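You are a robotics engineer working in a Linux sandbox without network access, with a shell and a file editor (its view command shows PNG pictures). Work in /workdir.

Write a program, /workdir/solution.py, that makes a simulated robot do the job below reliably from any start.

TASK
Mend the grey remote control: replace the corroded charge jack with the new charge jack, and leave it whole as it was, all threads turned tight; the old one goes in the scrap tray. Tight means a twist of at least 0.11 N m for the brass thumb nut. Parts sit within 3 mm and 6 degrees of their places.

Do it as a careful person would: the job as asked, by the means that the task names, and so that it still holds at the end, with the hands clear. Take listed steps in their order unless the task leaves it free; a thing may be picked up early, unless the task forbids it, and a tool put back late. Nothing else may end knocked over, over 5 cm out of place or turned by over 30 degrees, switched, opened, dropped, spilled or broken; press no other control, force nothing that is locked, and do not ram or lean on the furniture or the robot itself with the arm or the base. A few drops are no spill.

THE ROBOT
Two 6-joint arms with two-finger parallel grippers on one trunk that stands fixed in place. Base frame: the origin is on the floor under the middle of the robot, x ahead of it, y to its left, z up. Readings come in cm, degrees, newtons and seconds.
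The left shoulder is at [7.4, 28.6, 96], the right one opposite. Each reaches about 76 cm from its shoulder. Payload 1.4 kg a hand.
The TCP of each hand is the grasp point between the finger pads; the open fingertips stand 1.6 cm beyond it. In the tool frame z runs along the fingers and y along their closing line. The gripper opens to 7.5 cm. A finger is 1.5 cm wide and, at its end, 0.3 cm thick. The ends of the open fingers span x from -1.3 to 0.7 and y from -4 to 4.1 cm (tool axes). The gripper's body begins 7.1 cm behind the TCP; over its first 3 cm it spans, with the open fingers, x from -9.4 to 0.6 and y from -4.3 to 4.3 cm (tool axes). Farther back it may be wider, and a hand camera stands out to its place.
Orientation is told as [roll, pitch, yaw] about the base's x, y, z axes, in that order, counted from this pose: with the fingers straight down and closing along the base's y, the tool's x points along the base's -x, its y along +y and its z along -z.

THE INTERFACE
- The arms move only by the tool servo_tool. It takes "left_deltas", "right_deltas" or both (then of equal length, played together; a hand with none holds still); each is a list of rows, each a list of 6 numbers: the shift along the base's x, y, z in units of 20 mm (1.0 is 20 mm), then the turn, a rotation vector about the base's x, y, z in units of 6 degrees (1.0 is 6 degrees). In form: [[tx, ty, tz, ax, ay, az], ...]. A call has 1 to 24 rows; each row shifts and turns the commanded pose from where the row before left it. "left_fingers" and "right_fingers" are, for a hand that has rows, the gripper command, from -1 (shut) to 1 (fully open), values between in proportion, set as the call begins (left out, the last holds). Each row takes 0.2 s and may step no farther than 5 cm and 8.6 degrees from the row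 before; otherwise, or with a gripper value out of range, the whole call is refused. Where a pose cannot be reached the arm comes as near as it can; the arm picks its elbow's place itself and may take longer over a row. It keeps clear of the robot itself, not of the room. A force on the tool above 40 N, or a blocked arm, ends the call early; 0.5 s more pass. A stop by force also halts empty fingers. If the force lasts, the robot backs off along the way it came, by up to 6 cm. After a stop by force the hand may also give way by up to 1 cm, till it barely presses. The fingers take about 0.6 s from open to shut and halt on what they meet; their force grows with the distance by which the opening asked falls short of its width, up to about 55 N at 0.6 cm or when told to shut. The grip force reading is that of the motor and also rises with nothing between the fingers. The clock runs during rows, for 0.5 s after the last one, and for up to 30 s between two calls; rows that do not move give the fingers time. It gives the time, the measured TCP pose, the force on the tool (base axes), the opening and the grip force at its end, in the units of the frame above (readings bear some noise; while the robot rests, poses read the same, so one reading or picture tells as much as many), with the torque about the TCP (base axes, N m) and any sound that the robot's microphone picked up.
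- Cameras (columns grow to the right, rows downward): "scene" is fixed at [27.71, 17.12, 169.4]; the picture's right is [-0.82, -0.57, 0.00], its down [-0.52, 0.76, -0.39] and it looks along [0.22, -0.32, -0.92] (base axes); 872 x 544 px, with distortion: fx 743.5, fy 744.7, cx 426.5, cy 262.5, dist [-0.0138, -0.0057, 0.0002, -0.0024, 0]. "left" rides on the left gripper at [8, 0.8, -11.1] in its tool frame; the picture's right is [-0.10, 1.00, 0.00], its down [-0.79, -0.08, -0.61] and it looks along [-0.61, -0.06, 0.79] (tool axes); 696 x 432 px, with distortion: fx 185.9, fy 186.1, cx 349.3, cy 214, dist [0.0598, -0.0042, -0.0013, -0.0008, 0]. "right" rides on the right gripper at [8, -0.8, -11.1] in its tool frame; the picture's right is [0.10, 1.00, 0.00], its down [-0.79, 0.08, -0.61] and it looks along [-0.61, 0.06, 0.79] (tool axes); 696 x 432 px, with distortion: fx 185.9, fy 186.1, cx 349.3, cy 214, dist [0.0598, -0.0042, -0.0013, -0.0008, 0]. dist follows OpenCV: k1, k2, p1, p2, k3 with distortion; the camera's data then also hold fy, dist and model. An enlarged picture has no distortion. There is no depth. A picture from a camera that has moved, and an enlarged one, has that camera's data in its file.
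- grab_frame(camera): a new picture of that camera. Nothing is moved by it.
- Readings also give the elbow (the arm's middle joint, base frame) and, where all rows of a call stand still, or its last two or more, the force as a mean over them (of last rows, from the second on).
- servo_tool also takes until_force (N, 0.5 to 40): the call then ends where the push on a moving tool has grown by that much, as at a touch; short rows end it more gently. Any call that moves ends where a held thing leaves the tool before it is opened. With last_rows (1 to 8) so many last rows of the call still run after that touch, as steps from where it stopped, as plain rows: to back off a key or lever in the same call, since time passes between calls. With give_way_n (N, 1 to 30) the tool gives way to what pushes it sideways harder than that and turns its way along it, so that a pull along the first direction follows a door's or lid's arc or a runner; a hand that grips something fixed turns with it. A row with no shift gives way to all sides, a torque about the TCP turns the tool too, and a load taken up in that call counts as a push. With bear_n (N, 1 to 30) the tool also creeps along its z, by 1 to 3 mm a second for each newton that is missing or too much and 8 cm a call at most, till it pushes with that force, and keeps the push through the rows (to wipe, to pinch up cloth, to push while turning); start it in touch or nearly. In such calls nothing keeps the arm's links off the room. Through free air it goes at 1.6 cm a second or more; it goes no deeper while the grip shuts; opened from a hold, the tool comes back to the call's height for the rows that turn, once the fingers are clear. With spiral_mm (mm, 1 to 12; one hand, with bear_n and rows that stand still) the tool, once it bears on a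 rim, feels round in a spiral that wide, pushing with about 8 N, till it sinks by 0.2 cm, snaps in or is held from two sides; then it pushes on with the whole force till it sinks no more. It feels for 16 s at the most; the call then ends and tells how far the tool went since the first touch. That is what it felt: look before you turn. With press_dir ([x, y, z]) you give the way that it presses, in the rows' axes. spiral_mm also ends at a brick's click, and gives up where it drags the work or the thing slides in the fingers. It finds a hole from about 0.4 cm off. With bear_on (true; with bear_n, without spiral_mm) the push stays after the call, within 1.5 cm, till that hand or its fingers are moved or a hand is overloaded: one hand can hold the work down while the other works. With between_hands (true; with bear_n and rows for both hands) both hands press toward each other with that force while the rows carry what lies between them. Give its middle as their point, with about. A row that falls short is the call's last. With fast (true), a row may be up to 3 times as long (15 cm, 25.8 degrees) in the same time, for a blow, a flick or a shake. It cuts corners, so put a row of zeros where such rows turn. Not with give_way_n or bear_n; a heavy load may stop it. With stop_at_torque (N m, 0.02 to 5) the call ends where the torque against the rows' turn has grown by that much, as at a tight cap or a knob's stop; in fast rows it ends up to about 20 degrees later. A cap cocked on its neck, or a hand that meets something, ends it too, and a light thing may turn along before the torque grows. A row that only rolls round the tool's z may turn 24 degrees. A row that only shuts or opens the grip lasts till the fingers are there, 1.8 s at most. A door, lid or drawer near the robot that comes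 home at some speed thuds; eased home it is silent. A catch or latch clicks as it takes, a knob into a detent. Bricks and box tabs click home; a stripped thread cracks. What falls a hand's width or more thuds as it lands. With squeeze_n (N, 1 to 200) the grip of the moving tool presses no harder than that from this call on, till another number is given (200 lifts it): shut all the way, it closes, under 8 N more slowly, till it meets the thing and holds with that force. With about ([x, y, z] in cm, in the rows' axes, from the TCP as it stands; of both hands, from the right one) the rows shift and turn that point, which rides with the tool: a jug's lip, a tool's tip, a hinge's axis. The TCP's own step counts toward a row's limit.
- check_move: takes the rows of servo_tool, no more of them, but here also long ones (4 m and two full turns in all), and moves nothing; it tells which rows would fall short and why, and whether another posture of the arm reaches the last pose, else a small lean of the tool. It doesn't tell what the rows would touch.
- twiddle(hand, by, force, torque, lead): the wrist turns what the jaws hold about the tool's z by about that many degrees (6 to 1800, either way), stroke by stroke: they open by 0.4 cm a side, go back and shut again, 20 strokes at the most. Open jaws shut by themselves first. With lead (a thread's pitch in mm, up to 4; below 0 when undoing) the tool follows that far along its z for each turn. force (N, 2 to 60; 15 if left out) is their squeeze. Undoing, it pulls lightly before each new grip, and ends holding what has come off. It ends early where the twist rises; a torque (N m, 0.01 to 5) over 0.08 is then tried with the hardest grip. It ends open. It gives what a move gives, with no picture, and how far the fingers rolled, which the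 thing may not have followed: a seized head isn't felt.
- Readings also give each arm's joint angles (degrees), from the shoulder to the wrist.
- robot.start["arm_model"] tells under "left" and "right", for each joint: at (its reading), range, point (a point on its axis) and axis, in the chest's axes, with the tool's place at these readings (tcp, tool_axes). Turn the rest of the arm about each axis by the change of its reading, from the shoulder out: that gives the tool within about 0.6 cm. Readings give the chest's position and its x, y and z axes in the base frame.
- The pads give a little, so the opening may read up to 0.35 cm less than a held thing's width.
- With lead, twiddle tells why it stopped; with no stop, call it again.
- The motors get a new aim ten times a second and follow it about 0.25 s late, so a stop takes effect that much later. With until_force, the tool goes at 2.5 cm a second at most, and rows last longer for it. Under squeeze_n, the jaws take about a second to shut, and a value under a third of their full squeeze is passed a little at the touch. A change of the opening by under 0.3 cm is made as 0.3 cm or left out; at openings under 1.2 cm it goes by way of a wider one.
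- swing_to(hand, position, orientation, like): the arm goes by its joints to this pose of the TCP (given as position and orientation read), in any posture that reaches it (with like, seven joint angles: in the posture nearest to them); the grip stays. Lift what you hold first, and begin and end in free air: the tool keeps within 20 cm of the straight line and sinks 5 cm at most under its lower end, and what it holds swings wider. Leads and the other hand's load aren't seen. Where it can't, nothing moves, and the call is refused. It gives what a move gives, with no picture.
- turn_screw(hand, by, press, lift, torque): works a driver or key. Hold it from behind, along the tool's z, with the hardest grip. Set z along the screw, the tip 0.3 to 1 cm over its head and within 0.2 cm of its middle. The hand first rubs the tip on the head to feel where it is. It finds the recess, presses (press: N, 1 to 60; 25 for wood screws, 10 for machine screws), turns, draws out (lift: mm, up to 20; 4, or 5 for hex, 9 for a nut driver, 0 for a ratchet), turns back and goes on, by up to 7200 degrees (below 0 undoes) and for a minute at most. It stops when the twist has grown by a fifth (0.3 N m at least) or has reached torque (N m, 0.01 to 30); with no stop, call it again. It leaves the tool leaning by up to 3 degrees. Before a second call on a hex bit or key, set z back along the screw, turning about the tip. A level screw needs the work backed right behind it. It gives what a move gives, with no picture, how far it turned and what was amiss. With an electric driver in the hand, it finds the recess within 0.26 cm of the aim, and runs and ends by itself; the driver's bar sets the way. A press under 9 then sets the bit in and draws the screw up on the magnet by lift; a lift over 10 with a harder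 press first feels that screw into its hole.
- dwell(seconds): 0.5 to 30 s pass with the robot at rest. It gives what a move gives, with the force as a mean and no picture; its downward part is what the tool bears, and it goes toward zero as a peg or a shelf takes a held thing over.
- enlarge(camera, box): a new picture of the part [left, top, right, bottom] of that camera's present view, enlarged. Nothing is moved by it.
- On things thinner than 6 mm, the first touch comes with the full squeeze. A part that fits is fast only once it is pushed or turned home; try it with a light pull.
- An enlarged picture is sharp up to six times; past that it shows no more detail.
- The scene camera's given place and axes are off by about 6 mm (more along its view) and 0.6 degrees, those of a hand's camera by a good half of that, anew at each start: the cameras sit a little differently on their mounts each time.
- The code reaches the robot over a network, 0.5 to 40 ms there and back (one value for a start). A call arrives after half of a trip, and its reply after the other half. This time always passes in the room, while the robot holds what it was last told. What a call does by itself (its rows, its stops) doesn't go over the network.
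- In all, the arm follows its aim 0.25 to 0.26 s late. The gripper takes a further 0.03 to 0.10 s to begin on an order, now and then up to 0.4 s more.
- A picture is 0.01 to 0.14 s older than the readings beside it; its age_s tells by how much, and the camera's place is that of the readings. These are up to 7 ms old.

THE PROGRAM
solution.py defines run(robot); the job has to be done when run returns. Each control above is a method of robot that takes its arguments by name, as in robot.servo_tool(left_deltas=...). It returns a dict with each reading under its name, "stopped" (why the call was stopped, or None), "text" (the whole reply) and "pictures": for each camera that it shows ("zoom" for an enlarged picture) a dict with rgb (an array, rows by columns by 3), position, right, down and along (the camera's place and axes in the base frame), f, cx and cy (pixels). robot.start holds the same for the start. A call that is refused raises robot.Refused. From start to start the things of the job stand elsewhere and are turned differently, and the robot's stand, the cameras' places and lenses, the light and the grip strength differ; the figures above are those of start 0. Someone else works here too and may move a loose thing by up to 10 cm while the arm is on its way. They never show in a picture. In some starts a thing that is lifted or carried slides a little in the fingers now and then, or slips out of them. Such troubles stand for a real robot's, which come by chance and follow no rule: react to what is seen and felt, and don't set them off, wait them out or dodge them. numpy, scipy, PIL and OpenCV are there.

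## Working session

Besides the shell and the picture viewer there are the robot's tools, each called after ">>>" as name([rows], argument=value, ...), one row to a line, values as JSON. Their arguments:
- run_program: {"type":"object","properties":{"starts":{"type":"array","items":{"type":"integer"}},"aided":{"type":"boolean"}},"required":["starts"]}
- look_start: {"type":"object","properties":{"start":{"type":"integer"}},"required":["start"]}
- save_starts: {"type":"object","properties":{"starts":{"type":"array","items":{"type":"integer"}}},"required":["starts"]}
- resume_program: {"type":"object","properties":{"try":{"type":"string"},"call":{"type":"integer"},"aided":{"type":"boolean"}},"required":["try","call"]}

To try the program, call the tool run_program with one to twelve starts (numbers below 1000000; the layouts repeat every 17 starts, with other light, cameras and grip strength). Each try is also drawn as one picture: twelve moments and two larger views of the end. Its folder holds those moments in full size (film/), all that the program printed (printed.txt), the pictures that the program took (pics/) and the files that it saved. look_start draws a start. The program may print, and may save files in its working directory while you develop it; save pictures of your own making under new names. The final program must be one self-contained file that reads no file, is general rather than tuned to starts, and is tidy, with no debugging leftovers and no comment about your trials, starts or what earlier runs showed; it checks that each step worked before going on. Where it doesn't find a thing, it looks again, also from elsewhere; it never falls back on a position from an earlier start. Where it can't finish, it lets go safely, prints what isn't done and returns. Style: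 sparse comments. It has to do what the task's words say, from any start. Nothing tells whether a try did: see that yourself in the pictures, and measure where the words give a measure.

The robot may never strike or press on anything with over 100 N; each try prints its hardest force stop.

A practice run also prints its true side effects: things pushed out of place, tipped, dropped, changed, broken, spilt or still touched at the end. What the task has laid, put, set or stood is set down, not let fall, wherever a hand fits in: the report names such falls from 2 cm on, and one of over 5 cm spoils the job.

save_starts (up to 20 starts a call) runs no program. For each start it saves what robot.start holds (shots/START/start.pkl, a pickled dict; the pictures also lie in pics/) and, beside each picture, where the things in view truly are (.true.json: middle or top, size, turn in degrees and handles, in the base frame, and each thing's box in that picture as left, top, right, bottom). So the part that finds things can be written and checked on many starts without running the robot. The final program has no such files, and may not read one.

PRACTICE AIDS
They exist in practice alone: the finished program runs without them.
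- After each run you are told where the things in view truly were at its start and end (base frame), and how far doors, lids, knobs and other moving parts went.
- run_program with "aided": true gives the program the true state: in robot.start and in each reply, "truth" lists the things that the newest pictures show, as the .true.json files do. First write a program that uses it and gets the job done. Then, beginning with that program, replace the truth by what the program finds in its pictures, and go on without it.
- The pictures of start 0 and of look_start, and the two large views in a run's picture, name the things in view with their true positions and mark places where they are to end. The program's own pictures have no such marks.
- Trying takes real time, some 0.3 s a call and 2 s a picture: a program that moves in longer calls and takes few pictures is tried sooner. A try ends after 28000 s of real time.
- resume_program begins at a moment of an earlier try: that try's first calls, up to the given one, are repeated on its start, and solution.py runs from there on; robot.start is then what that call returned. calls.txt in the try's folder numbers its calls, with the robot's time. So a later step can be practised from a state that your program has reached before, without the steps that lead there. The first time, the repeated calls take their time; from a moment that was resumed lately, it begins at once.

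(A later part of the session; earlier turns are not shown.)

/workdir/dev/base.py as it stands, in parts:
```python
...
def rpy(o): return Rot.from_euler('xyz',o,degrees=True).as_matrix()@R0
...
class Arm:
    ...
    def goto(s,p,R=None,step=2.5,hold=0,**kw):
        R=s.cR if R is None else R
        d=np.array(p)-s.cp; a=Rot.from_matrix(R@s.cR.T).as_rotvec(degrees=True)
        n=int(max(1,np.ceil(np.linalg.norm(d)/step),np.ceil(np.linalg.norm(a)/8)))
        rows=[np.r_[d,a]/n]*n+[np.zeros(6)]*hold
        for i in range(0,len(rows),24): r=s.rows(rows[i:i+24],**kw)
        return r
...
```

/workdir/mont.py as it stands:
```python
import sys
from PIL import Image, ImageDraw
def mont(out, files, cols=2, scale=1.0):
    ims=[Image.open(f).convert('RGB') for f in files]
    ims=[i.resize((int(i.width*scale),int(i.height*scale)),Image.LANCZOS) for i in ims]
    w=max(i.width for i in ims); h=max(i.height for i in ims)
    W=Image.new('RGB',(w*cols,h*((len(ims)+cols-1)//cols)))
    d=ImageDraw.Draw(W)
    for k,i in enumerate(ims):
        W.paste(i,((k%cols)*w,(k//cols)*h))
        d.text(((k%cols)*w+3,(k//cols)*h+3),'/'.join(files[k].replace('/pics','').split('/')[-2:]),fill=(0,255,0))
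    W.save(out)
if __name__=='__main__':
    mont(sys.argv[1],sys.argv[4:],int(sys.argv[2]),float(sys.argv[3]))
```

```bash
cd /workdir; cut -c1-150 runs/003_start2/printed.txt | sed 's/\[ 0.  0. 90.\]//' | head -75; ls runs/003_start2/pics; cd runs/003_start2/pics; python3 ../../../mont.py ../../../pics/m.png 2 1 $(ls *.png | grep -v 000_)
```

```text
zero t 0.8 cmd [ 27.   -44.87  99.79] [-0.6  1.3 -0.9] err [-0.02 -0.01  0.  ] [0. 0. 0.] F [ 0.5  0.1 -0.1] T [ 0.01 -0.01  0.  ] w 7.51 q [-29.8   5
zero t 1.5 cmd [ 27.   -44.87  99.79] [-0.6  1.3 -0.9] err [-0.02 -0.01  0.  ] [0. 0. 0.] F [-0.9 -0.5 -0.4] T [ 0.   -0.02  0.02] w 7.51 q [-29.8   5
clock: 1.5
left_position: [31.0, 13.83, 100.21]
left_orientation: [0.4, -1.4, -0.3]
left_ft_force: [-0.4, -0.4, -0.3]
left_mean force: [-0.15, 0.14, 0.32]
left_wrist_torque: [0.01, 0.01, 0.03]
left_grip_width: 7.51
left_grip_force: 0.0
left_joint angles: [29.4, 13.3, 0.0, 84.5, 81.3, 91.1, 29.1]
left_elbow: [13.0, 25.98, 121.71]
right_position: [26.98, -44.88, 99.79]
right_orientation: [-0.6, 1.3, -0.9]
right_ft_force: [-0.9, -0.5, -0.4]
right_mean force: [-0.1, -0.26, 0.17]
right_wrist_torque: [0.0, -0.02, 0.02]
right_grip_width: 7.51
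right_grip_force: 0.0
right_joint angles: [-29.8, 5.8, 0.0, 94.7, 80.4, 91.1, -29.0]
right_elbow: [10.02, -32.29, 122.31]
right joints allow a turn about the tool's z of: [160.0, -90.0]
chest position: [0.01, 0.01, 95.99]
chest axes: [[1.0, 0.0, 0.0], [0.0, 1.0, 0.0], [0.0, 0.0, 1.0]] dict_keys([])
left t 3.7 cmd [ 28.  32. 100.] [ 0.4 -1.4 -0.3] err [-0.15 -0.12 -0.15] [1.09 1.81 1.51] F [ 3.6 -0.3  3.1] T [0.06 0.07 0.03] w 7.51 q [ -3.4  -1.6 
over t 7.6 cmd [36.9 -5.4 92. ]  err [-0.01 -0.37  0.29] [ 0.79 -1.01 -1.71] F [-4.3 -3.3 -1.7] T [ 0.    0.   -0.09] w 3.81 q [ 42.8  33
zero t 8.3 cmd [36.9 -5.4 92. ]  err [-0.08 -0.46  0.29] [ 0.49 -0.7  -1.1 ] F [-5.1 -4.2 -1.6] T [ 0.02 -0.05 -0.05] w 3.81 q [ 42.8  33
zero t 9.1 cmd [36.9 -5.4 92. ]  err [-0.08 -0.46  0.29] [ 0.49 -0.7  -1.1 ] F [-4.1 -3.8 -1.8] T [ 0.04 -0.04 -0.03] w 3.81 q [ 42.8  33
taken dict_keys(['stopped', 'text', 'taken', 'truth', 'pictures'])
2.05 times; it has an f, cx and cy of its own {'position': array([ 37.29, -14.  , 103.42]), 'right': array([-1.  , -0.08, -0.01]), 'down': array([-0.0
ax0 t 9.9 cmd [37.1 -5.4 92. ]  err [-0.1  -0.31  0.41] [ 0.59 -0.81 -1.  ] F [-4.2 -4.3 -1.1] T [ 0.01 -0.07 -0.03] w 3.81 q [ 42.8  33.
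ax0 t 10.7 cmd [37.3 -5.4 92. ]  err [-0.2  -0.28  0.45] [ 0.59 -0.8  -0.9 ] F [-5.2 -2.9 -2. ] T [ 0.03 -0.06 -0.09] w 3.81 q [ 42.7  34
ax0 t 11.4 cmd [37.5 -5.4 92. ]  err [-0.2  -0.17  0.52] [ 0.59 -0.9  -0.8 ] F [-4.8 -4.8 -2.1] T [ 0.02 -0.01 -0.02] w 3.81 q [ 42.6  34
ax0 t 12.1 cmd [37.7 -5.4 92. ]  err [-0.29 -0.17  0.47] [ 0.6 -0.8 -0.7] F [-4.8 -4.7 -2.7] T [ 0.   -0.08 -0.04] w 3.81 q [ 42.5  34.8 
ax0 t 12.9 cmd [37.9 -5.4 92. ]  err [-0.23  0.    0.46] [ 0.6 -0.8 -0.6] F [-5.4 -4.  -1.9] T [ 0.01 -0.04 -0.06] w 3.81 q [ 42.5  35.5 
ax0 t 13.6 cmd [38.1 -5.4 92. ]  err [-0.28  0.12  0.53] [ 0.6 -0.9 -0.4] F [-4.5 -4.4 -2. ] T [ 0.04 -0.04 -0.09] w 3.81 q [ 42.5  36.  
ax0 t 14.4 cmd [37.9 -5.4 92. ]  err [-0.11  0.11  0.53] [ 0.6 -0.9 -0.4] F [-3.6 -3.6 -0.5] T [-0.01 -0.06 -0.05] w 3.81 q [ 42.5  36.  
ax0 t 15.1 cmd [37.7 -5.4 92. ]  err [0.11 0.17 0.52] [ 0.6 -0.9 -0.3] F [-0.2 -0.5  0.4] T [ 0.03 -0.01 -0.03] w 3.81 q [ 42.6  35.9   0
ax0 t 15.8 cmd [37.5 -5.4 92. ]  err [0.28 0.2  0.52] [ 0.6 -0.9 -0.3] F [1.2 0.6 0.7] T [ 0.04  0.   -0.03] w 3.81 q [ 42.6  35.9   0.  
ax0 t 16.6 cmd [37.3 -5.4 92. ]  err [0.43 0.23 0.52] [ 0.7  -0.9  -0.21] F [1.5 2.2 1. ] T [ 0.02  0.03 -0.03] w 3.81 q [ 42.7  35.8   0
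ax0 t 17.3 cmd [37.1 -5.4 92. ]  err [0.34 0.03 0.25] [ 0.2 -0.4 -0.2] F [1.6 1.9 1.8] T [ 0.03  0.02 -0.01] w 3.81 q [ 42.8  35.8   0.  
ax0 t 18.1 cmd [36.9 -5.4 92. ]  err [ 0.35 -0.14  0.01] [-0.2  0.  -0.2] F [4.1 1.6 1.5] T [-0.02  0.03 -0.03] w 3.81 q [ 42.8  35.7   0
ax0 t 18.9 cmd [36.7 -5.4 92. ]  err [ 0.34 -0.23 -0.18] [-0.5  0.3 -0.1] F [3.5 2.4 2. ] T [-0.08  0.    0.02] w 3.81 q [ 42.9  35.7   0
ax0 t 19.6 cmd [36.5 -5.4 92. ]  err [ 0.19 -0.46 -0.51] [-1.1   1.   -0.01] F [4.  3.  0.7] T [-0.05  0.05  0.  ] w 3.81 q [ 43.   35.7 
ax0 t 20.4 cmd [36.3 -5.4 92. ]  err [ 0.22 -0.41 -0.62] [-1.3   1.1   0.19] F [4.6 3.  0.8] T [-0.03  0.03  0.04] w 3.81 q [ 43.2  35.6 
ax0 t 21.1 cmd [36.1 -5.4 92. ]  err [ 0.2  -0.42 -0.86] [-1.5   1.39  0.38] F [5.5 3.5 0.6] T [-0.03  0.01  0.02] w 3.81 q [ 43.4  35.6 
ax0 t 21.9 cmd [36.3 -5.4 92. ]  err [-0.01 -0.43 -0.9 ] [-1.5   1.39  0.38] F [3.2 2.5 0.5] T [-0.04  0.05  0.05] w 3.81 q [ 43.4  35.6 
ax0 t 22.6 cmd [36.5 -5.4 92. ]  err [-0.2  -0.43 -0.91] [-1.5   1.39  0.38] F [ 1.5  0.5 -0.4] T [-0.03  0.07  0.02] w 3.81 q [ 43.4  35
ax0 t 23.4 cmd [36.7 -5.4 92. ]  err [-0.36 -0.47 -0.91] [-1.61  1.49  0.38] F [ 0.2 -1.3 -1.5] T [-0.05  0.    0.03] w 3.81 q [ 43.3  35
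ax0 t 24.1 cmd [36.9 -5.4 92. ]  err [-0.43 -0.5  -0.88] [-1.5   1.4   0.28] F [-2.7 -1.1 -1.6] T [-0.02 -0.01  0.  ] w 3.81 q [ 43.2  35
ax1 t 24.9 cmd [36.9 -5.2 92. ]  err [-0.39 -0.53 -0.73] [-1.3   1.1   0.39] F [-2.  -2.3 -2.3] T [ 0.02 -0.01  0.  ] w 3.81 q [ 43.3  35
ax1 t 25.6 cmd [36.9 -5.  92. ]  err [-0.26 -0.54 -0.56] [-0.9   0.8   0.39] F [-2.1 -2.6 -1.6] T [ 0.   -0.06  0.05] w 3.81 q [ 43.4  35
ax1 t 26.3 cmd [36.9 -4.8 92. ]  err [-0.06 -0.48 -0.28] [-0.4  0.3  0.4] F [-2.9 -3.7 -1.2] T [ 0.   -0.02  0.05] w 3.81 q [ 43.4  35.8 
ax1 t 27.1 cmd [36.9 -4.6 92. ]  err [ 0.11 -0.51 -0.08] [-0.1 -0.1  0.4] F [-2.8 -3.8 -1.7] T [ 0.03 -0.01  0.08] w 3.81 q [ 43.4  35.8 
ax1 t 27.8 cmd [36.9 -4.4 92. ]  err [ 0.13 -0.44  0.11] [ 0.2 -0.4  0.6] F [-2.9 -3.7 -1.5] T [ 0.01 -0.03  0.05] w 3.81 q [ 43.7  35.8 
ax1 t 28.6 cmd [36.9 -4.2 92. ]  err [ 0.16 -0.45  0.23] [ 0.4 -0.6  0.6] F [-4.  -4.8 -2.2] T [-0.01 -0.06  0.09] w 3.81 q [ 43.9  35.9 
ax1 t 29.3 cmd [36.9 -4.4 92. ]  err [ 0.16 -0.26  0.23] [ 0.4 -0.7  0.6] F [-3.  -3.3 -0.8] T [-0.02 -0.06  0.01] w 3.81 q [ 43.8  35.8 
ax1 t 30.0 cmd [36.9 -4.6 92. ]  err [ 0.18 -0.07  0.23] [ 0.5 -0.7  0.5] F [-0.5 -0.1  0.1] T [-0.01  0.03  0.01] w 3.81 q [ 43.8  35.8 
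ax1 t 30.8 cmd [36.9 -4.8 92. ]  err [0.25 0.1  0.22] [ 0.5 -0.7  0.5] F [ 0.4 -0.4 -0.5] T [ 0.01 -0.04  0.05] w 3.81 q [ 43.7  35.8   0
ax1 t 31.5 cmd [36.9 -5.  92. ]  err [0.27 0.27 0.22] [ 0.5 -0.7  0.4] F [2.4 2.6 1. ] T [ 0.   -0.03  0.04] w 3.81 q [ 43.7  35.8   0.  
ax1 t 32.3 cmd [36.9 -5.2 92. ]  err [0.26 0.34 0.15] [ 0.3 -0.6  0.3] F [1.2 2.4 1.6] T [ 0.02 -0.02 -0.01] w 3.81 q [ 43.5  35.8   0.  
ax1 t 33.0 cmd [36.9 -5.4 92. ]  err [ 0.09  0.34 -0.04] [ 0.  -0.2  0.3] F [2.3 2.7 1.3] T [ 0.   -0.02 -0.01] w 3.81 q [ 43.5  35.7   0
ax1 t 33.8 cmd [36.9 -5.6 92. ]  err [-0.06  0.38 -0.25] [-0.4  0.2  0.3] F [3.3 3.1 0.9] T [-0.02  0.01  0.  ] w 3.81 q [ 43.5  35.7   0
ax1 t 34.5 cmd [36.9 -5.8 92. ]  err [-0.08  0.34 -0.38] [-0.6  0.4  0.1] F [3.1 3.7 1.3] T [ 0.01  0.   -0.02] w 3.81 q [ 43.3  35.7   0
ax1 t 35.2 cmd [36.9 -6.  92. ]  err [-0.17  0.27 -0.59] [-1.    0.8  -0.11] F [4.  3.9 0.8] T [ 0.    0.04 -0.03] w 3.81 q [ 43.1  35.7 
ax1 t 36.1 cmd [36.9 -6.2 92. ]  err [-0.25  0.14 -0.79] [-1.4   1.2  -0.31] F [4.  3.3 0.6] T [-0.06  0.04 -0.04] w 3.81 q [ 42.8  35.7 
ax1 t 36.8 cmd [36.9 -6.  92. ]  err [-0.3  -0.09 -0.9 ] [-1.5   1.3  -0.32] F [3.8 3.2 0.8] T [-0.02  0.04 -0.04] w 3.81 q [ 42.8  35.7 
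ax1 t 37.6 cmd [36.9 -5.8 92. ]  err [-0.31 -0.28 -0.9 ] [-1.5   1.3  -0.32] F [ 1.1  1.8 -0.1] T [-0.01  0.04 -0.02] w 3.81 q [ 42.8  35
ax1 t 38.3 cmd [36.9 -5.6 92. ]  err [-0.39 -0.4  -0.87] [-1.5   1.4  -0.22] F [ 0.  -0.2 -1.9] T [-0.03  0.03 -0.02] w 3.81 q [ 43.   35
ax1 t 39.0 cmd [36.9 -5.4 92. ]  err [-0.44 -0.55 -0.89] [-1.5   1.4  -0.12] F [-0.7 -1.2 -1.2] T [-0.01  0.01 -0.02] w 3.81 q [ 43.1  35
ax2 t 39.8 cmd [36.9 -5.4 92.2]  err [-0.38 -0.5  -1.  ] [-1.4   1.2  -0.11] F [-1.4 -2.4 -1.7] T [ 0.02 -0.05 -0.01] w 3.81 q [ 43.1  35
ax2 t 40.5 cmd [36.9 -5.4 92.4]  err [-0.31 -0.42 -1.09] [-1.2   1.1  -0.11] F [-0.8 -0.8 -2.3] T [ 0.03 -0.05  0.  ] w 3.81 q [ 43.1  35
ax2 t 41.3 cmd [36.9 -5.4 92.6]  err [-0.17 -0.34 -1.14] [-1.    0.9  -0.11] F [-1.6 -1.  -2.2] T [ 0.02 -0.04 -0.01] w 3.81 q [ 43.1  35
ax2 t 42.0 cmd [36.9 -5.4 92.8]  err [-0.22 -0.34 -1.16] [-1.    0.9  -0.11] F [-1.  -1.2 -1.8] T [ 0.03 -0.02 -0.01] w 3.81 q [ 43.1  35
ax2 t 42.8 cmd [36.9 -5.4 93. ]  err [-0.1  -0.26 -1.09] [-0.9   0.7  -0.11] F [-2.2 -1.4 -3.1] T [ 0.02 -0.05  0.01] w 3.81 q [ 43.1  35
000_left.json
000_left.png
000_right.json
000_right.png
000_scene.json
000_scene.png
008_right.json
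008_right.png
009_zoom.json
009_zoom.png
080_right.json
080_right.png
081_zoom.json
081_zoom.png
082_scene.json
082_scene.png
```

View /workdir/pics/m.png

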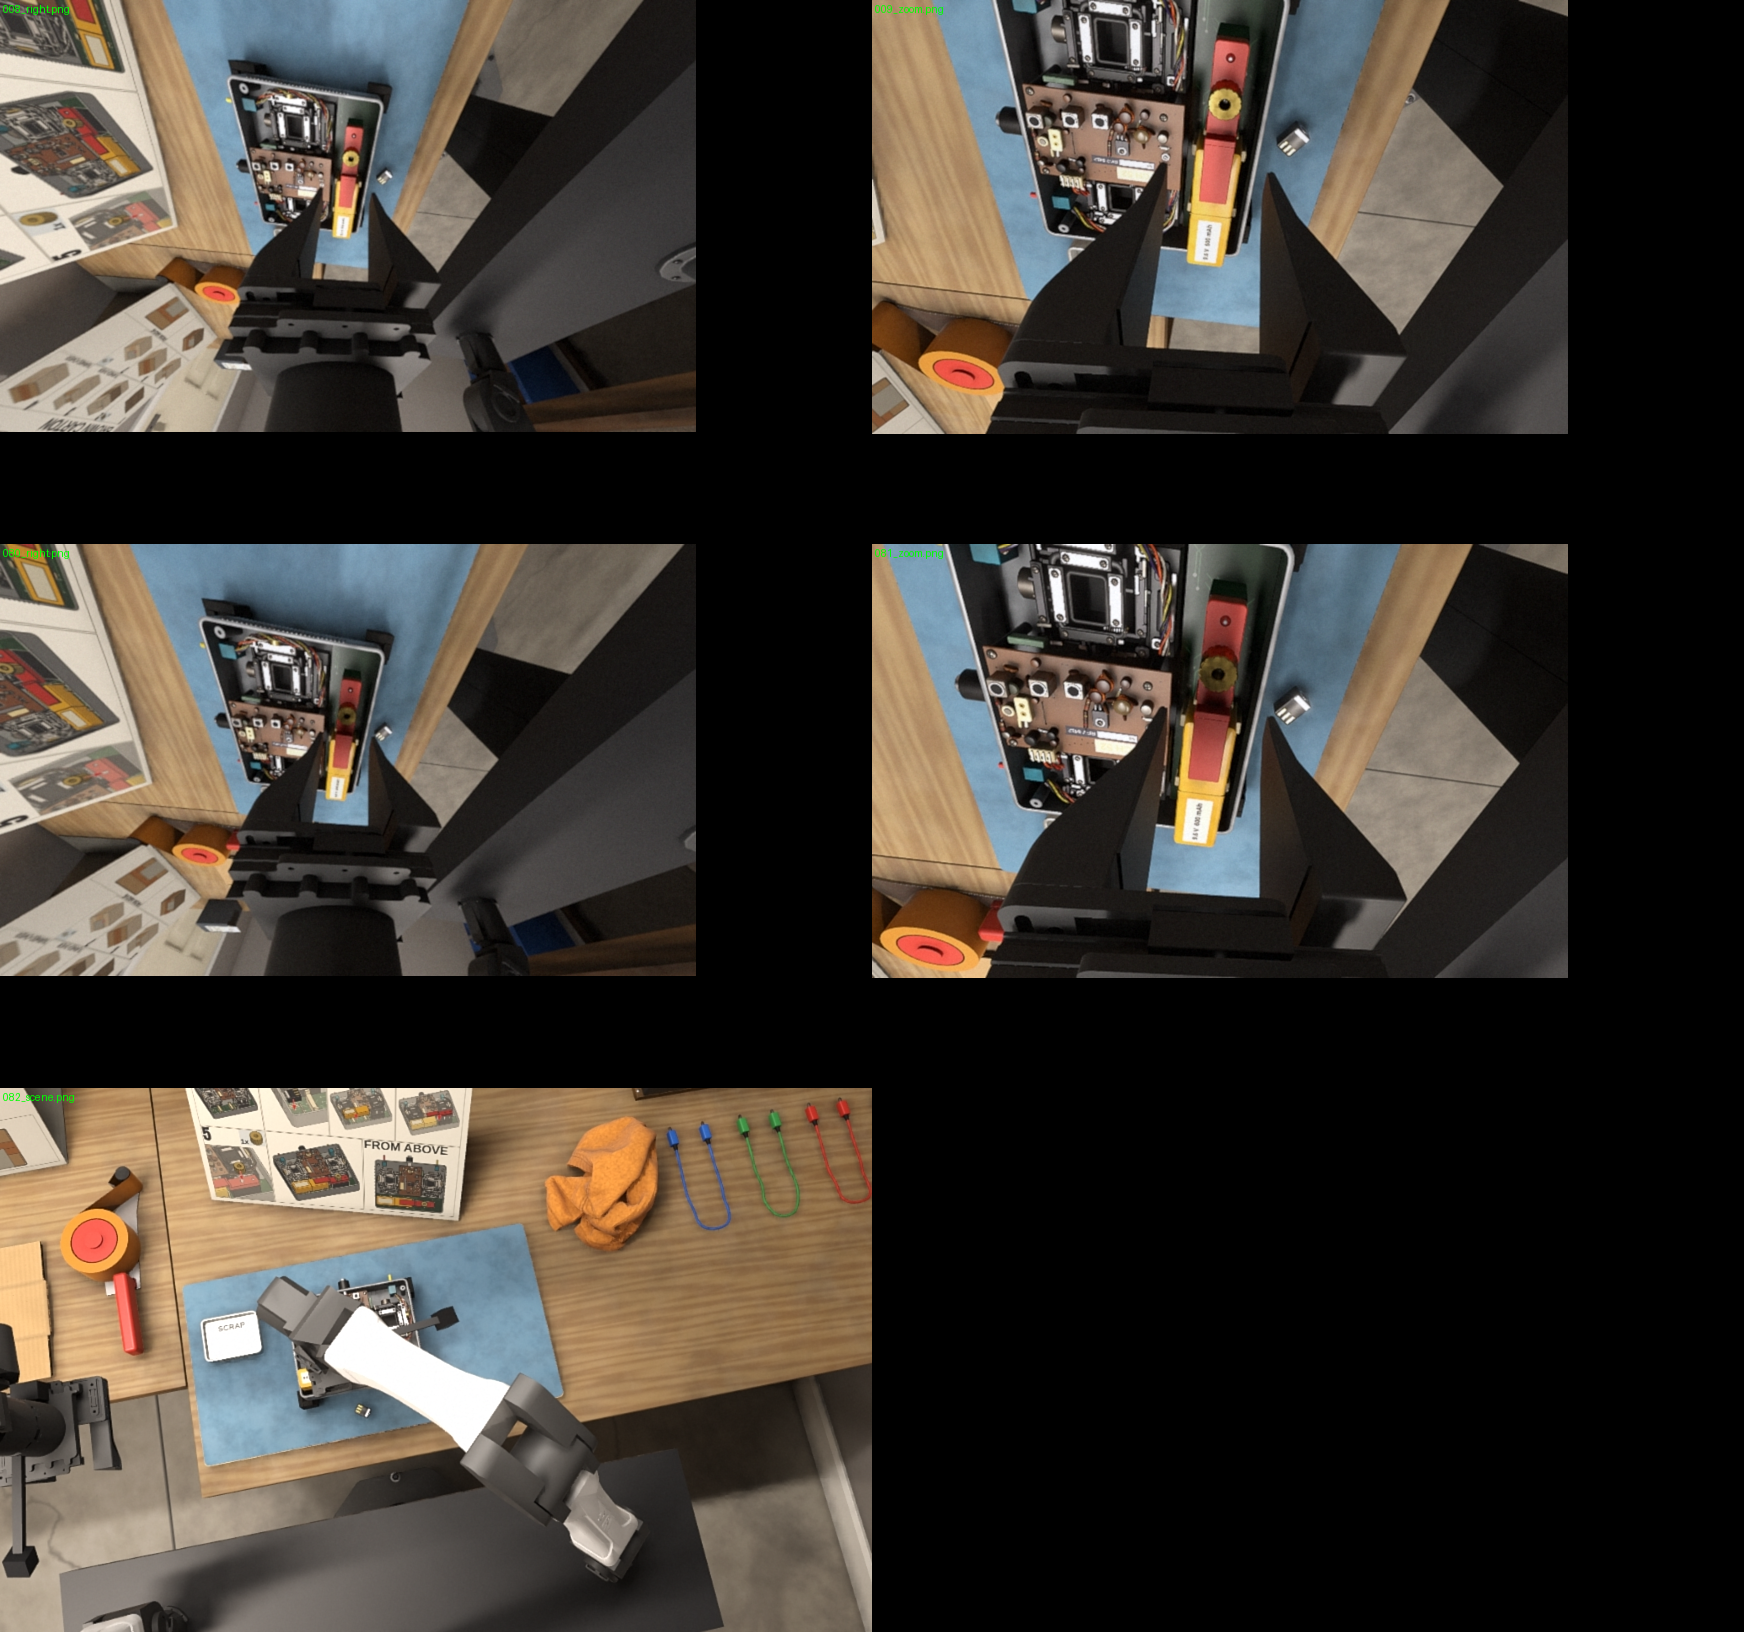

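```bash
cd /workdir; cat >> dev/base.py <<'EOF'

J6=[0,1,3,4,5,6]
def rv(v): return Rot.from_rotvec(v).as_matrix()
class Kin:
    def __init__(s,m,chest=(0,0,96)):
        s.at=np.radians(m['at'])[J6]; s.pt=np.array(m['point'])[J6]+chest; s.ax=np.array(m['axis'])[J6]
        s.ax/=np.linalg.norm(s.ax,axis=1)[:,None]
        s.lim=np.radians(m['range'])[J6]; s.tcp=np.array(m['tcp'])+chest
        s.R=Rot.from_matrix(np.array(m['tool_axes']).T).as_matrix()
    def fk(s,q,jac=False):
        R=np.eye(3); t=np.zeros(3); P=[];A=[]
        for i in range(6):
            P.append(R@s.pt[i]+t); A.append(R@s.ax[i])
            Q=rv(s.ax[i]*(q[i]-s.at[i]))
            t=t+R@(s.pt[i]-Q@s.pt[i]); R=R@Q
        p=R@s.tcp+t
        if jac:
            A=np.array(A); return p,R@s.R,np.r_[np.cross(A,p-np.array(P)).T,A.T]
        return p,R@s.R
    def ik(s,p,R,q):
        q=np.array(q,float)
        for i in range(50):
            a,B,J=s.fk(q,True)
            e=np.r_[p-a,Rot.from_matrix(R@B.T).as_rotvec()]
            if abs(e).max()<1e-6: break
            d=np.linalg.lstsq(J,e,rcond=None)[0]
            q+=d*min(1,0.3/abs(d).max())
        return q
EOF
cat > solution.py <<'EOF'
import sys; sys.path.insert(0,'/workdir/dev')
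from base import *
def run(robot):
    a=Arm(robot,'right'); b=Arm(robot,'left')
    T={t['name']:t for t in robot.start['truth']}
    c=np.array(T['grey remote control']['centre'])
    log=[]; shots=[]
    rng=np.random.default_rng(0)
    def rec(a,tag): log.append(dict(h=a.h,tag=tag,cp=a.cp,cR=a.cR,p=a.p,R=a.R,q=a.q,F=a.F,T=a.T,mF=a.r.get(a.h+'_mean force'),t=a.r['clock']))
    def shot(a,pt,half):
        R=a.R; sg=1 if a.h=='left' else -1
        P0=robot.start['pictures'][a.h]; Rs=rpy(robot.start[a.h+'_orientation'])
        C=R@Rs.T@np.array([P0['right'],P0['down'],P0['along']]).T; cp=a.p+R@Rs.T@(P0['position']-robot.start[a.h+'_position'])
        v=C.T@(pt-cp); u=P0['cx']+P0['f']*v[0]/v[2]; w=P0['cy']+P0['f']*v[1]/v[2]
        r=robot.enlarge(camera=a.h,box=[int(u-half*1.6),int(w-half),int(u+half*1.6),int(w+half)])
        shots.append(dict(h=a.h,pic=r['pictures']['zoom'],p=a.p,R=a.R,q=a.q,w=a.w,cp=a.cp,cR=a.cR))
    b.goto([26,36,100])
    for arm,other,sg in ((a,b,1),(b,a,-1)):
        K=Kin(robot.start['arm_model'][arm.h])
        arm.goto(c+[-6,0,13],rpy([0,0,90*sg]),fingers=1,hold=2); rec(arm,'go')
        if arm is a:
            q0=K.ik(arm.cp,arm.cR,np.radians(arm.q)[J6])
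            for d in [1,2,3,3.3,3.6,3.7,3.8,3.9,4,3,2,1.5,1,0.5,0,-1,-1.1,-1.2,-1.3,-1.4,-3,-2,-1,0]:
                arm.goto(*K.fk(q0+np.radians(d)*np.array([1,1,-1,1,1,1])),hold=2); rec(arm,'j')
        for i in range(22):
            p=c+[rng.uniform(-9,0),rng.uniform(-8,8),rng.uniform(8.5,15)]
            yaw=sg*rng.uniform(-20,115)
            R=rpy([rng.uniform(-10,10),rng.uniform(-12,6),yaw])
            q=K.ik(p,R,np.radians(arm.q)[J6])
            if (q<K.lim[:,0]+.05).any() or (q>K.lim[:,1]-.05).any(): continue
            arm.goto(p,R,hold=3); rec(arm,'r')
            shot(arm,c+[0,0,2],90)
        arm.goto([26,-36*sg,100],rpy([0,0,0]))
    pickle.dump(dict(log=log,shots=shots,start={k:v for k,v in robot.start.items()}),open('log.pkl','wb'))
EOF
```

```text
(no output)
```

>>> run_program(starts=[2], aided=true)

```text
start 2: the program crashed; ended at 61 s after 46 calls; force stops 0; side effects: none; picture: runs/004_start2/film.png
truly, at the start (base frame, cm): yellow battery pack middle [36.9, 3.0, 81.5], turned -90.0 degrees; red pack clamp middle [36.9, -3.3, 82.4], turned -90.0 degrees; new charge jack middle [31.3, -0.1, 75.9], turned 54.0 degrees; brass thumb nut middle [36.9, -5.4, 83.2], turned -90.0 degrees; scrap tray top [47.0, 18.3, 75.6], turned -90.0 degrees; grey remote control middle [42.9, -1.2, 79.4], turned -90.0 degrees; scrap tray middle [47.0, 18.3, 76.1], turned -90.0 degrees; repair board middle [42.5, -3.2, 76.2], turned -90.0 degrees; orange t-shirt middle [60.8, -47.6, 77.7], its own corners (two of the hem, then the upper outer ends) [[62.8, -53.1, 74.3], [59.1, -47.7, 74.1], [62.5, -38.3, 74.1], [65.7, -45.5, 74.1]], the middle of its top edge [62.5, -43.7, 79.3], 17% lying open; blue lead middle [57.6, -64.5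, 74.3]
truly, at the end (base frame, cm): yellow battery pack middle [36.9, 3.0, 81.5], turned -90.0 degrees; red pack clamp middle [36.9, -3.3, 82.4], turned -90.0 degrees; new charge jack middle [31.3, -0.1, 75.9], turned 54.0 degrees; brass thumb nut middle [36.9, -5.4, 83.2], turned -90.0 degrees; scrap tray top [47.0, 18.3, 75.6], turned -90.0 degrees; grey remote control middle [42.9, -1.2, 79.4], turned -90.0 degrees; repair board middle [42.5, -3.2, 76.2], turned -90.0 degrees; scrap tray middle [47.0, 18.3, 76.1], turned -90.0 degrees; brown carton right bottom flap middle [50.2, 54.5, 74.4], turned to -0.0 degrees (shut 90.0, open 0.0); brown carton back bottom flap middle [49.8, 57.5, 75.1], turned to 0.0 degrees (shut 90.0, open 0.0); repair leaflet middle [75.2, -3.9, 87.3], turned -106.0 degrees; red tape gun middle [62.3, 35.9, 76.9], turned 2.0 degrees
truly, parts that move: brown carton right bottom flap turns from 90 (shut) to 0 (open) degrees: -0 at the start, -0 to -0 on the way, -0 at the end; brown carton back bottom flap turns from 90 (shut) to 0 (open) degrees: 0 at the start, 0 to 0 on the way, 0 at the end
Traceback (most recent call last):
  File "solution.py", line 32, in run
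    shot(arm,c+[0,0,2],90)
    ~~~~^^^^^^^^^^^^^^^^^^
  File "solution.py", line 15, in shot
    r=robot.enlarge(camera=a.h,box=[int(u-half*1.6),int(w-half),int(u+half*1.6),int(w+half)])
Refused: -46 is not a number from 0 to 432
```

```bash
cd /workdir; df -h . | tail -1; cat > dev/an1.py <<'EOF'
import sys; sys.path.insert(0,'/workdir/dev')
from base import *
D=pickle.load(open(sys.argv[1],'rb'))
for l in D['log']:
    K=Kin(D['start']['arm_model'][l['h']])
    q=np.radians(l['q'])[J6]
    qm=K.ik(l['p'],l['R'],q); qc=K.ik(l['cp'],l['cR'],q)
    print(l['h'][0],l['tag'],np.degrees(qm).round(2),'c-m',np.degrees(qc-qm),'dq',abs(np.degrees(qm-q)).max().round(2), np.array(l['mF']).round(1))
EOF
python3 dev/an1.py runs/004_start2/log.pkl; python3 -c "import cv2,scipy,numpy; print(cv2.__version__,scipy.__version__,numpy.__version__, hasattr(cv2,'SIFT_create'))"; python3 -c "import matplotlib"; python3 -c "import mujoco"
```

```text
/dev/vda        252G  1.5G   80G   2% /
4.12.0 1.16.1 2.3.5 TrueTraceback (most recent call last):
  File "/workdir/dev/an1.py", line 3, in <module>
    D=pickle.load(open(sys.argv[1],'rb'))
                  ~~~~^^^^^^^^^^^^^^^^^^
FileNotFoundError: [Errno 2] No such file or directory: 'runs/004_start2/log.pkl'
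Traceback (most recent call last):
  File "<string>", line 1, in <module>
    import matplotlib
ModuleNotFoundError: No module named 'matplotlib'
```

```bash
cd /workdir; python3 - <<'EOF'
s=open('solution.py').read()
s=s.replace("        r=robot.enlarge(camera=a.h,","        u=np.clip(u,half*1.6+1,695-half*1.6); w=np.clip(w,half+1,431-half)\n        r=robot.enlarge(camera=a.h,").replace("shot(arm,c+[0,0,2],90)","shot(arm,c+[rng.uniform(-5,3),rng.uniform(-4,4),2],rng.choice([45,60,90]))")
open('solution.py','w').write(s)
EOF
```

```text
(no output)
```

>>> run_program(starts=[2], aided=true)

```text
start 2: the program ran to its end; ended at 126 s after 83 calls; force stops 0; side effects: none; picture: runs/005_start2/film.png
truly, at the start (base frame, cm): yellow battery pack middle [36.9, 3.0, 81.5], turned -90.0 degrees; red pack clamp middle [36.9, -3.3, 82.4], turned -90.0 degrees; new charge jack middle [31.3, -0.1, 75.9], turned 54.0 degrees; brass thumb nut middle [36.9, -5.4, 83.2], turned -90.0 degrees; scrap tray top [47.0, 18.3, 75.6], turned -90.0 degrees; grey remote control middle [42.9, -1.2, 79.4], turned -90.0 degrees; scrap tray middle [47.0, 18.3, 76.1], turned -90.0 degrees; repair board middle [42.5, -3.2, 76.2], turned -90.0 degrees; orange t-shirt middle [60.8, -47.6, 77.7], its own corners (two of the hem, then the upper outer ends) [[62.8, -53.1, 74.3], [59.1, -47.7, 74.1], [62.5, -38.3, 74.1], [65.7, -45.5, 74.1]], the middle of its top edge [62.5, -43.7, 79.3], 17% lying open; blue lead middle [57.6, -64.5, 74.3]
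truly, at the end (base frame, cm): yellow battery pack middle [36.9, 3.0, 81.5], turned -90.0 degrees; red pack clamp middle [36.9, -3.3, 82.4], turned -90.0 degrees; new charge jack middle [31.3, -0.1, 75.9], turned 54.0 degrees; brass thumb nut middle [36.9, -5.4, 83.2], turned -90.0 degrees; corroded charge jack middle [36.9, 6.9, 79.2], turned -90.0 degrees; scrap tray top [47.0, 18.3, 75.6], turned -90.0 degrees; scrap tray middle [47.0, 18.3, 76.1], turned -90.0 degrees; brown carton right bottom flap middle [50.2, 54.5, 74.4], turned to -0.0 degrees (shut 90.0, open 0.0); brown carton back bottom flap middle [49.8, 57.5, 75.1], turned to 0.0 degrees (shut 90.0, open 0.0); orange t-shirt middle [60.8, -47.6, 77.7], its own corners (two of the hem, then the upper outer ends) [[62.8, -53.1, 74.3], [59.1, -47.7, 74.1], [62.5, -38.3, 74.1], [65.7, -45.5, 74.1]], the middle of its top edge [62.5, -43.7, 79.3], 17% lying open; grey remote control middle [42.9, -1.2, 79.4], turned -90.0 degrees; repair board middle [42.5, -3.2, 76.2], turned -90.0 degrees; brown carton right wall middle [58.0, 54.5, 74.4], turned to 2.0 degrees (shut 90.0, open 0.0); red tape gun middle [62.3, 35.9, 76.9], turned 2.0 degrees
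truly, parts that move: brown carton right bottom flap turns from 90 (shut) to 0 (open) degrees: -0 at the start, -0 to -0 on the way, -0 at the end; brown carton back bottom flap turns from 90 (shut) to 0 (open) degrees: 0 at the start, 0 to 0 on the way, 0 at the end; brown carton right wall turns from 90 (shut) to 0 (open) degrees: 2 at the start, 2 to 2 on the way, 2 at the end
```

```bash
cd /workdir; python3 dev/an1.py runs/005_start2/log.pkl
```

```text
r go [ 46.86  41.88  58.91  78.17  90.13 -41.94] c-m [ 0.19  1.59 -1.49  0.96 -0.13 -1.01] dq 0.07 [-4.2 -4.5 -1.7]
r j [ 47.61  42.89  57.74  79.17  90.23 -41.89] c-m [ 0.45  1.57 -1.32  0.95  0.78 -0.05] dq 0.14 [-5.  -5.6 -2.3]
r j [ 48.7   43.62  56.91  79.95  90.83 -41.8 ] c-m [ 0.35  1.85 -1.49  1.17  1.18  0.85] dq 0.15 [-3.6 -5.5 -2.1]
r j [ 49.53  45.08  55.31  81.36  91.65 -40.94] c-m [ 0.52  1.38 -0.89  0.76  1.35  1.  ] dq 0.21 [-4.3 -5.6 -1.8]
r j [ 49.8   45.35  54.88  81.92  91.96 -40.46] c-m [ 0.55  1.41 -0.76  0.5   1.34  0.82] dq 0.08 [-4.4 -6.2 -2.3]
r j [ 50.26  45.61  54.84  81.91  92.63 -39.9 ] c-m [ 0.4   1.45 -1.02  0.81  0.97  0.56] dq 0.09 [-4.5 -6.2 -1.9]
r j [ 50.25  45.64  54.8   81.93  92.63 -39.81] c-m [ 0.5   1.53 -1.08  0.89  1.07  0.57] dq 0.05 [-4.2 -5.6 -1.8]
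r j [ 50.38  45.99  54.33  82.43  92.81 -39.87] c-m [ 0.47  1.28 -0.71  0.49  0.99  0.72] dq 0.09 [-4.4 -6.4 -1.9]
r j [ 50.57  45.92  54.45  82.32  92.88 -39.77] c-m [ 0.38  1.45 -0.93  0.7   1.02  0.73] dq 0.15 [-3.7 -5.3 -1.8]
r j [ 50.57  45.92  54.45  82.32  92.88 -39.77] c-m [ 0.48  1.55 -1.03  0.8   1.12  0.83] dq 0.15 [-3.4 -5.4 -1.6]
r j [ 50.28  45.89  54.48  82.24  92.82 -39.87] c-m [-0.23  0.58 -0.06 -0.11  0.18 -0.08] dq 0.18 [-2.5 -2.9 -1.1]
r j [ 49.56  45.96  54.3   82.24  92.63 -40.2 ] c-m [-0.5  -0.5   1.13 -1.11 -0.63 -0.75] dq 0.04 [0.8 2.  0.6]
r j [ 49.1   46.    54.76  81.58  92.51 -40.26] c-m [-0.55 -1.04  1.16 -0.96 -1.   -1.18] dq 0.18 [3.  4.2 1.4]
r j [ 48.36  45.87  55.11  81.2   91.77 -41.1 ] c-m [-0.31 -1.41  1.31 -1.08 -0.77 -0.84] dq 0.11 [3.3 4.2 1.4]
r j [ 48.22  45.89  55.48  80.8   91.78 -41.34] c-m [-0.67 -1.93  1.44 -1.18 -1.28 -1.11] dq 0.08 [4.1 5.4 1.2]
r j [ 47.6   45.91  56.12  80.51  91.07 -41.96] c-m [-0.54 -2.45  1.31 -1.39 -1.07 -0.99] dq 0.04 [4.3 5.7 0.8]
r j [ 46.46  44.77  57.33  79.33  90.1  -43.12] c-m [-0.41 -2.3   1.09 -1.2  -1.1  -0.82] dq 0.07 [4.3 5.1 1. ]
r j [ 46.46  44.77  57.32  79.33  90.1  -43.22] c-m [-0.51 -2.41  1.2  -1.31 -1.2  -0.82] dq 0.12 [4.1 4.9 0.8]
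r j [ 46.43  44.08  58.37  78.4   89.98 -43.36] c-m [-0.58 -1.82  0.25 -0.48 -1.18 -0.79] dq 0.08 [4.8 6.  1.2]
r j [ 46.41  43.99  58.51  78.28  89.91 -43.39] c-m [-0.66 -1.83  0.21 -0.46 -1.21 -0.86] dq 0.12 [5.1 5.6 1.2]
r j [ 46.12  44.16  58.23  78.52  89.62 -43.38] c-m [-0.47 -2.09  0.59 -0.8  -1.02 -0.97] dq 0.12 [3.2 3.8 0.1]
r j [ 44.32  42.92  59.12  77.47  88.09 -44.99] c-m [-0.27 -2.46  1.3  -1.34 -1.09 -0.96] dq 0.08 [4.4 4.8 1.1]
r j [ 44.63  42.91  59.16  77.37  88.17 -44.97] c-m [ 0.42 -1.45  0.26 -0.25 -0.16  0.02] dq 0.07 [2.6 1.7 0.6]
r j [ 45.87  42.88  59.23  77.4   88.38 -44.73] c-m [ 0.18 -0.41 -0.81  0.72  0.62  0.79] dq 0.07 [ 0.  -1.1 -1.1]
r j [ 46.65  42.89  58.54  78.13  88.88 -43.85] c-m [ 0.41  0.57 -1.11  0.99  1.12  0.91] dq 0.07 [-3.2 -4.4 -2.4]
r r [29.84 42.48 72.86 65.07 83.63 46.6 ] c-m [-0.46 -2.09  0.56 -0.48 -1.13  0.91] dq 0.07 [5.8 3.  0.3]
r r [ 48.59  59.91  37.53  76.71  95.75 -46.41] c-m [ 0.5  -0.47  1.84 -1.56  1.46 -0.72] dq 0.11 [1.7 2.  0.9]
r r [35.37 50.14 53.   84.88 95.72 50.62] c-m [-0.26 -2.39  1.34 -1.04 -1.08  0.91] dq 0.1 [5.9 4.7 0.7]
r r [35.14 50.16 51.8  75.99 90.45 12.23] c-m [-0.34 -2.46 -0.72 -0.94 -1.13 -0.94] dq 0.2 [ 0.6  1.  -1.6]
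r r [ 45.88  46.22  63.99  70.8   81.53 -45.3 ] c-m [ 0.42 -2.23  0.7  -0.65 -1.04 -1.09] dq 0.1 [5.2 4.8 0.4]
r r [44.93 42.97 61.2  79.   99.15 32.97] c-m [-0.47 -1.75 -1.72  1.34  0.92  0.81] dq 0.2 [-0.5  0.1 -2.4]
r r [32.89 36.   72.5  64.83 85.65 26.81] c-m [-0.05 -1.84  0.49 -0.71 -1.23 -0.89] dq 0.1 [5.3 3.7 0.5]
r r [ 51.89  43.12  56.57  73.49  94.58 -52.84] c-m [ 0.4   0.46  1.   -0.17  0.89 -1.03] dq 0.08 [0.5 0.8 1.3]
r r [ 58.42  44.62  51.56  80.39  97.78 -52.08] c-m [ 0.19  1.79 -2.14  1.8   0.92  0.97] dq 0.08 [-4.1 -6.8 -2.4]
r r [ 36.68  43.08  61.28  74.45  98.17 -27.49] c-m [ 0.05 -2.33  0.88 -0.71  0.71  0.94] dq 0.08 [6.  4.3 0.6]
r r [ 51.69  47.87  57.68  65.12  93.86 -40.56] c-m [ 0.32  1.33 -1.22 -0.85 -1.19 -0.8 ] dq 0.07 [-4.3 -5.6 -1. ]
r r [40.5  36.45 67.98 73.45 99.17 29.02] c-m [-0.27 -2.67  1.96  0.67  0.73  0.98] dq 0.07 [4.7 4.2 0.8]
r r [ 35.11  47.22  50.86  75.2   80.66 -24.64] c-m [-0.35  1.29 -0.99  0.94 -0.96 -0.85] dq 0.1 [-6.9 -4.  -2.1]
r r [36.56 46.56 52.76 78.51 99.26 54.56] c-m [ 0.52 -1.92 -0.53  0.89  1.01  1.09] dq 0.06 [ 0.9 -0.  -1.8]
r r [ 50.23  52.24  46.57  70.04  93.56 -44.92] c-m [ 0.6   1.05  1.64 -1.43 -1.09 -0.81] dq 0.07 [-0.8 -1.6  1. ]
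r r [ 38.84  52.8   49.08  83.24  84.66 -57.2 ] c-m [ 0.02 -1.73  1.09  0.5  -1.09 -0.92] dq 0.18 [ 2.5  2.3 -0.3]
l go [ 48.85  48.38  46.61  83.3   90.01 -40.14] c-m [ 0.2   1.37 -0.28  0.62 -0.   -0.81] dq 0.12 [-4.7  5.1 -2.1]
l r [ 43.66  30.57  75.03  69.37  84.98 -17.3 ] c-m [-0.53 -1.85  1.12 -1.49 -0.88  0.9 ] dq 0.08 [ 3.6 -4.   0.9]
l r [ 38.51  32.11  81.61  56.07  92.53 -10.16] c-m [-0.6   1.42  0.72 -1.43  0.83  0.67] dq 0.11 [ 0.  -0.2  1.7]
l r [28.55 40.5  70.32 65.17 81.98 37.67] c-m [-0.51  1.54 -0.94  0.93 -0.97  0.92] dq 0.05 [-4.8  2.1 -0.9]
l r [ 51.14  48.14  58.33  78.17  92.49 -36.82] c-m [ 0.1  -0.29 -0.    0.38  0.89 -0.88] dq 0.07 [ 2.6 -2.7  1. ]
l r [44.25 43.62 65.68 77.93 97.78 19.08] c-m [-0.55 -1.74  0.04 -0.23  0.82  0.89] dq 0.07 [ 4.3 -5.   0.4]
l r [ 47.3   43.74  60.23  81.68  89.73 -39.27] c-m [ 0.44 -1.36 -1.85  1.62 -0.93 -0.85] dq 0.08 [ 0.   0.5 -2.2]
l r [40.25 51.68 49.19 78.99 81.19  4.2 ] c-m [-0.55  1.99 -0.58 -0.71 -1.26  0.63] dq 0.31 [-1.4  1.   0.7]
l r [39.64 30.76 81.17 61.27 95.25 45.44] c-m [-0.14 -1.53  0.14 -0.73  1.01  0.7 ] dq 0.05 [ 4.4 -3.2  0.3]
l r [ 49.26  41.44  67.54  67.41  94.81 -55.48] c-m [ 0.48  1.56 -0.27  0.83 -0.41 -0.98] dq 0.06 [-1.6  2.5  0.1]
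l r [43.23 43.64 66.27 73.68 96.19 36.57] c-m [-0.63 -1.74 -0.07  1.13  0.72  0.58] dq 0.04 [ 4.4 -4.6 -0.1]
l r [43.27 37.5  74.04 68.72 96.08 38.84] c-m [-0.3  -1.27  0.15 -1.16  0.1   0.51] dq 0.08 [ 3.9 -4.   0.6]
```

```bash
cd /workdir; cat > dev/an2.py <<'EOF'
import sys; sys.path.insert(0,'/workdir/dev')
from base import *
D=pickle.load(open(sys.argv[1],'rb'))
for h in ('right','left'):
    E=[];Tq=[]
    for l in D['log']:
        if l['h']!=h: continue
        K=Kin(D['start']['arm_model'][l['h']])
        q=np.radians(l['q'])[J6]
        qm=K.ik(l['p'],l['R'],q); qc=K.ik(l['cp'],l['cR'],q)
        J=K.fk(qm,True)[2]
        E.append(qc-qm); Tq.append(-J.T@np.r_[np.array(l['mF'])/100,l['T']])
    E=np.array(E);Tq=np.array(Tq)
    for j in range(6):
        A=np.c_[E[:,j],np.ones(len(E))]; c=np.linalg.lstsq(A,Tq[:,j],rcond=None)[0]
        print(h,j,c,(A@c-Tq[:,j]).std().round(3))
EOF
python3 dev/an2.py runs/005_start2/log.pkl; cd runs/005_start2/pics; python3 ../../../mont.py ../../../pics/m.png 3 0.8 $(ls *zoom.png | awk 'NR%3==0')
```

```text
right 0 [35.53  0.04] 0.196
right 1 [-20.33  -0.31] 0.478
right 2 [67.51 -0.05] 0.873
right 3 [-56.11  -0.01] 0.964
right 4 [1.85 0.  ] 0.068
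right 5 [-3.46 -0.04] 0.13
left 0 [27.94  0.06] 0.122
left 1 [-8.49  0.06] 0.52
left 2 [56.3   0.54] 1.038
left 3 [-19.95   0.3 ] 0.988
left 4 [1.83 0.02] 0.073
left 5 [ 3.11 -0.05] 0.101
```

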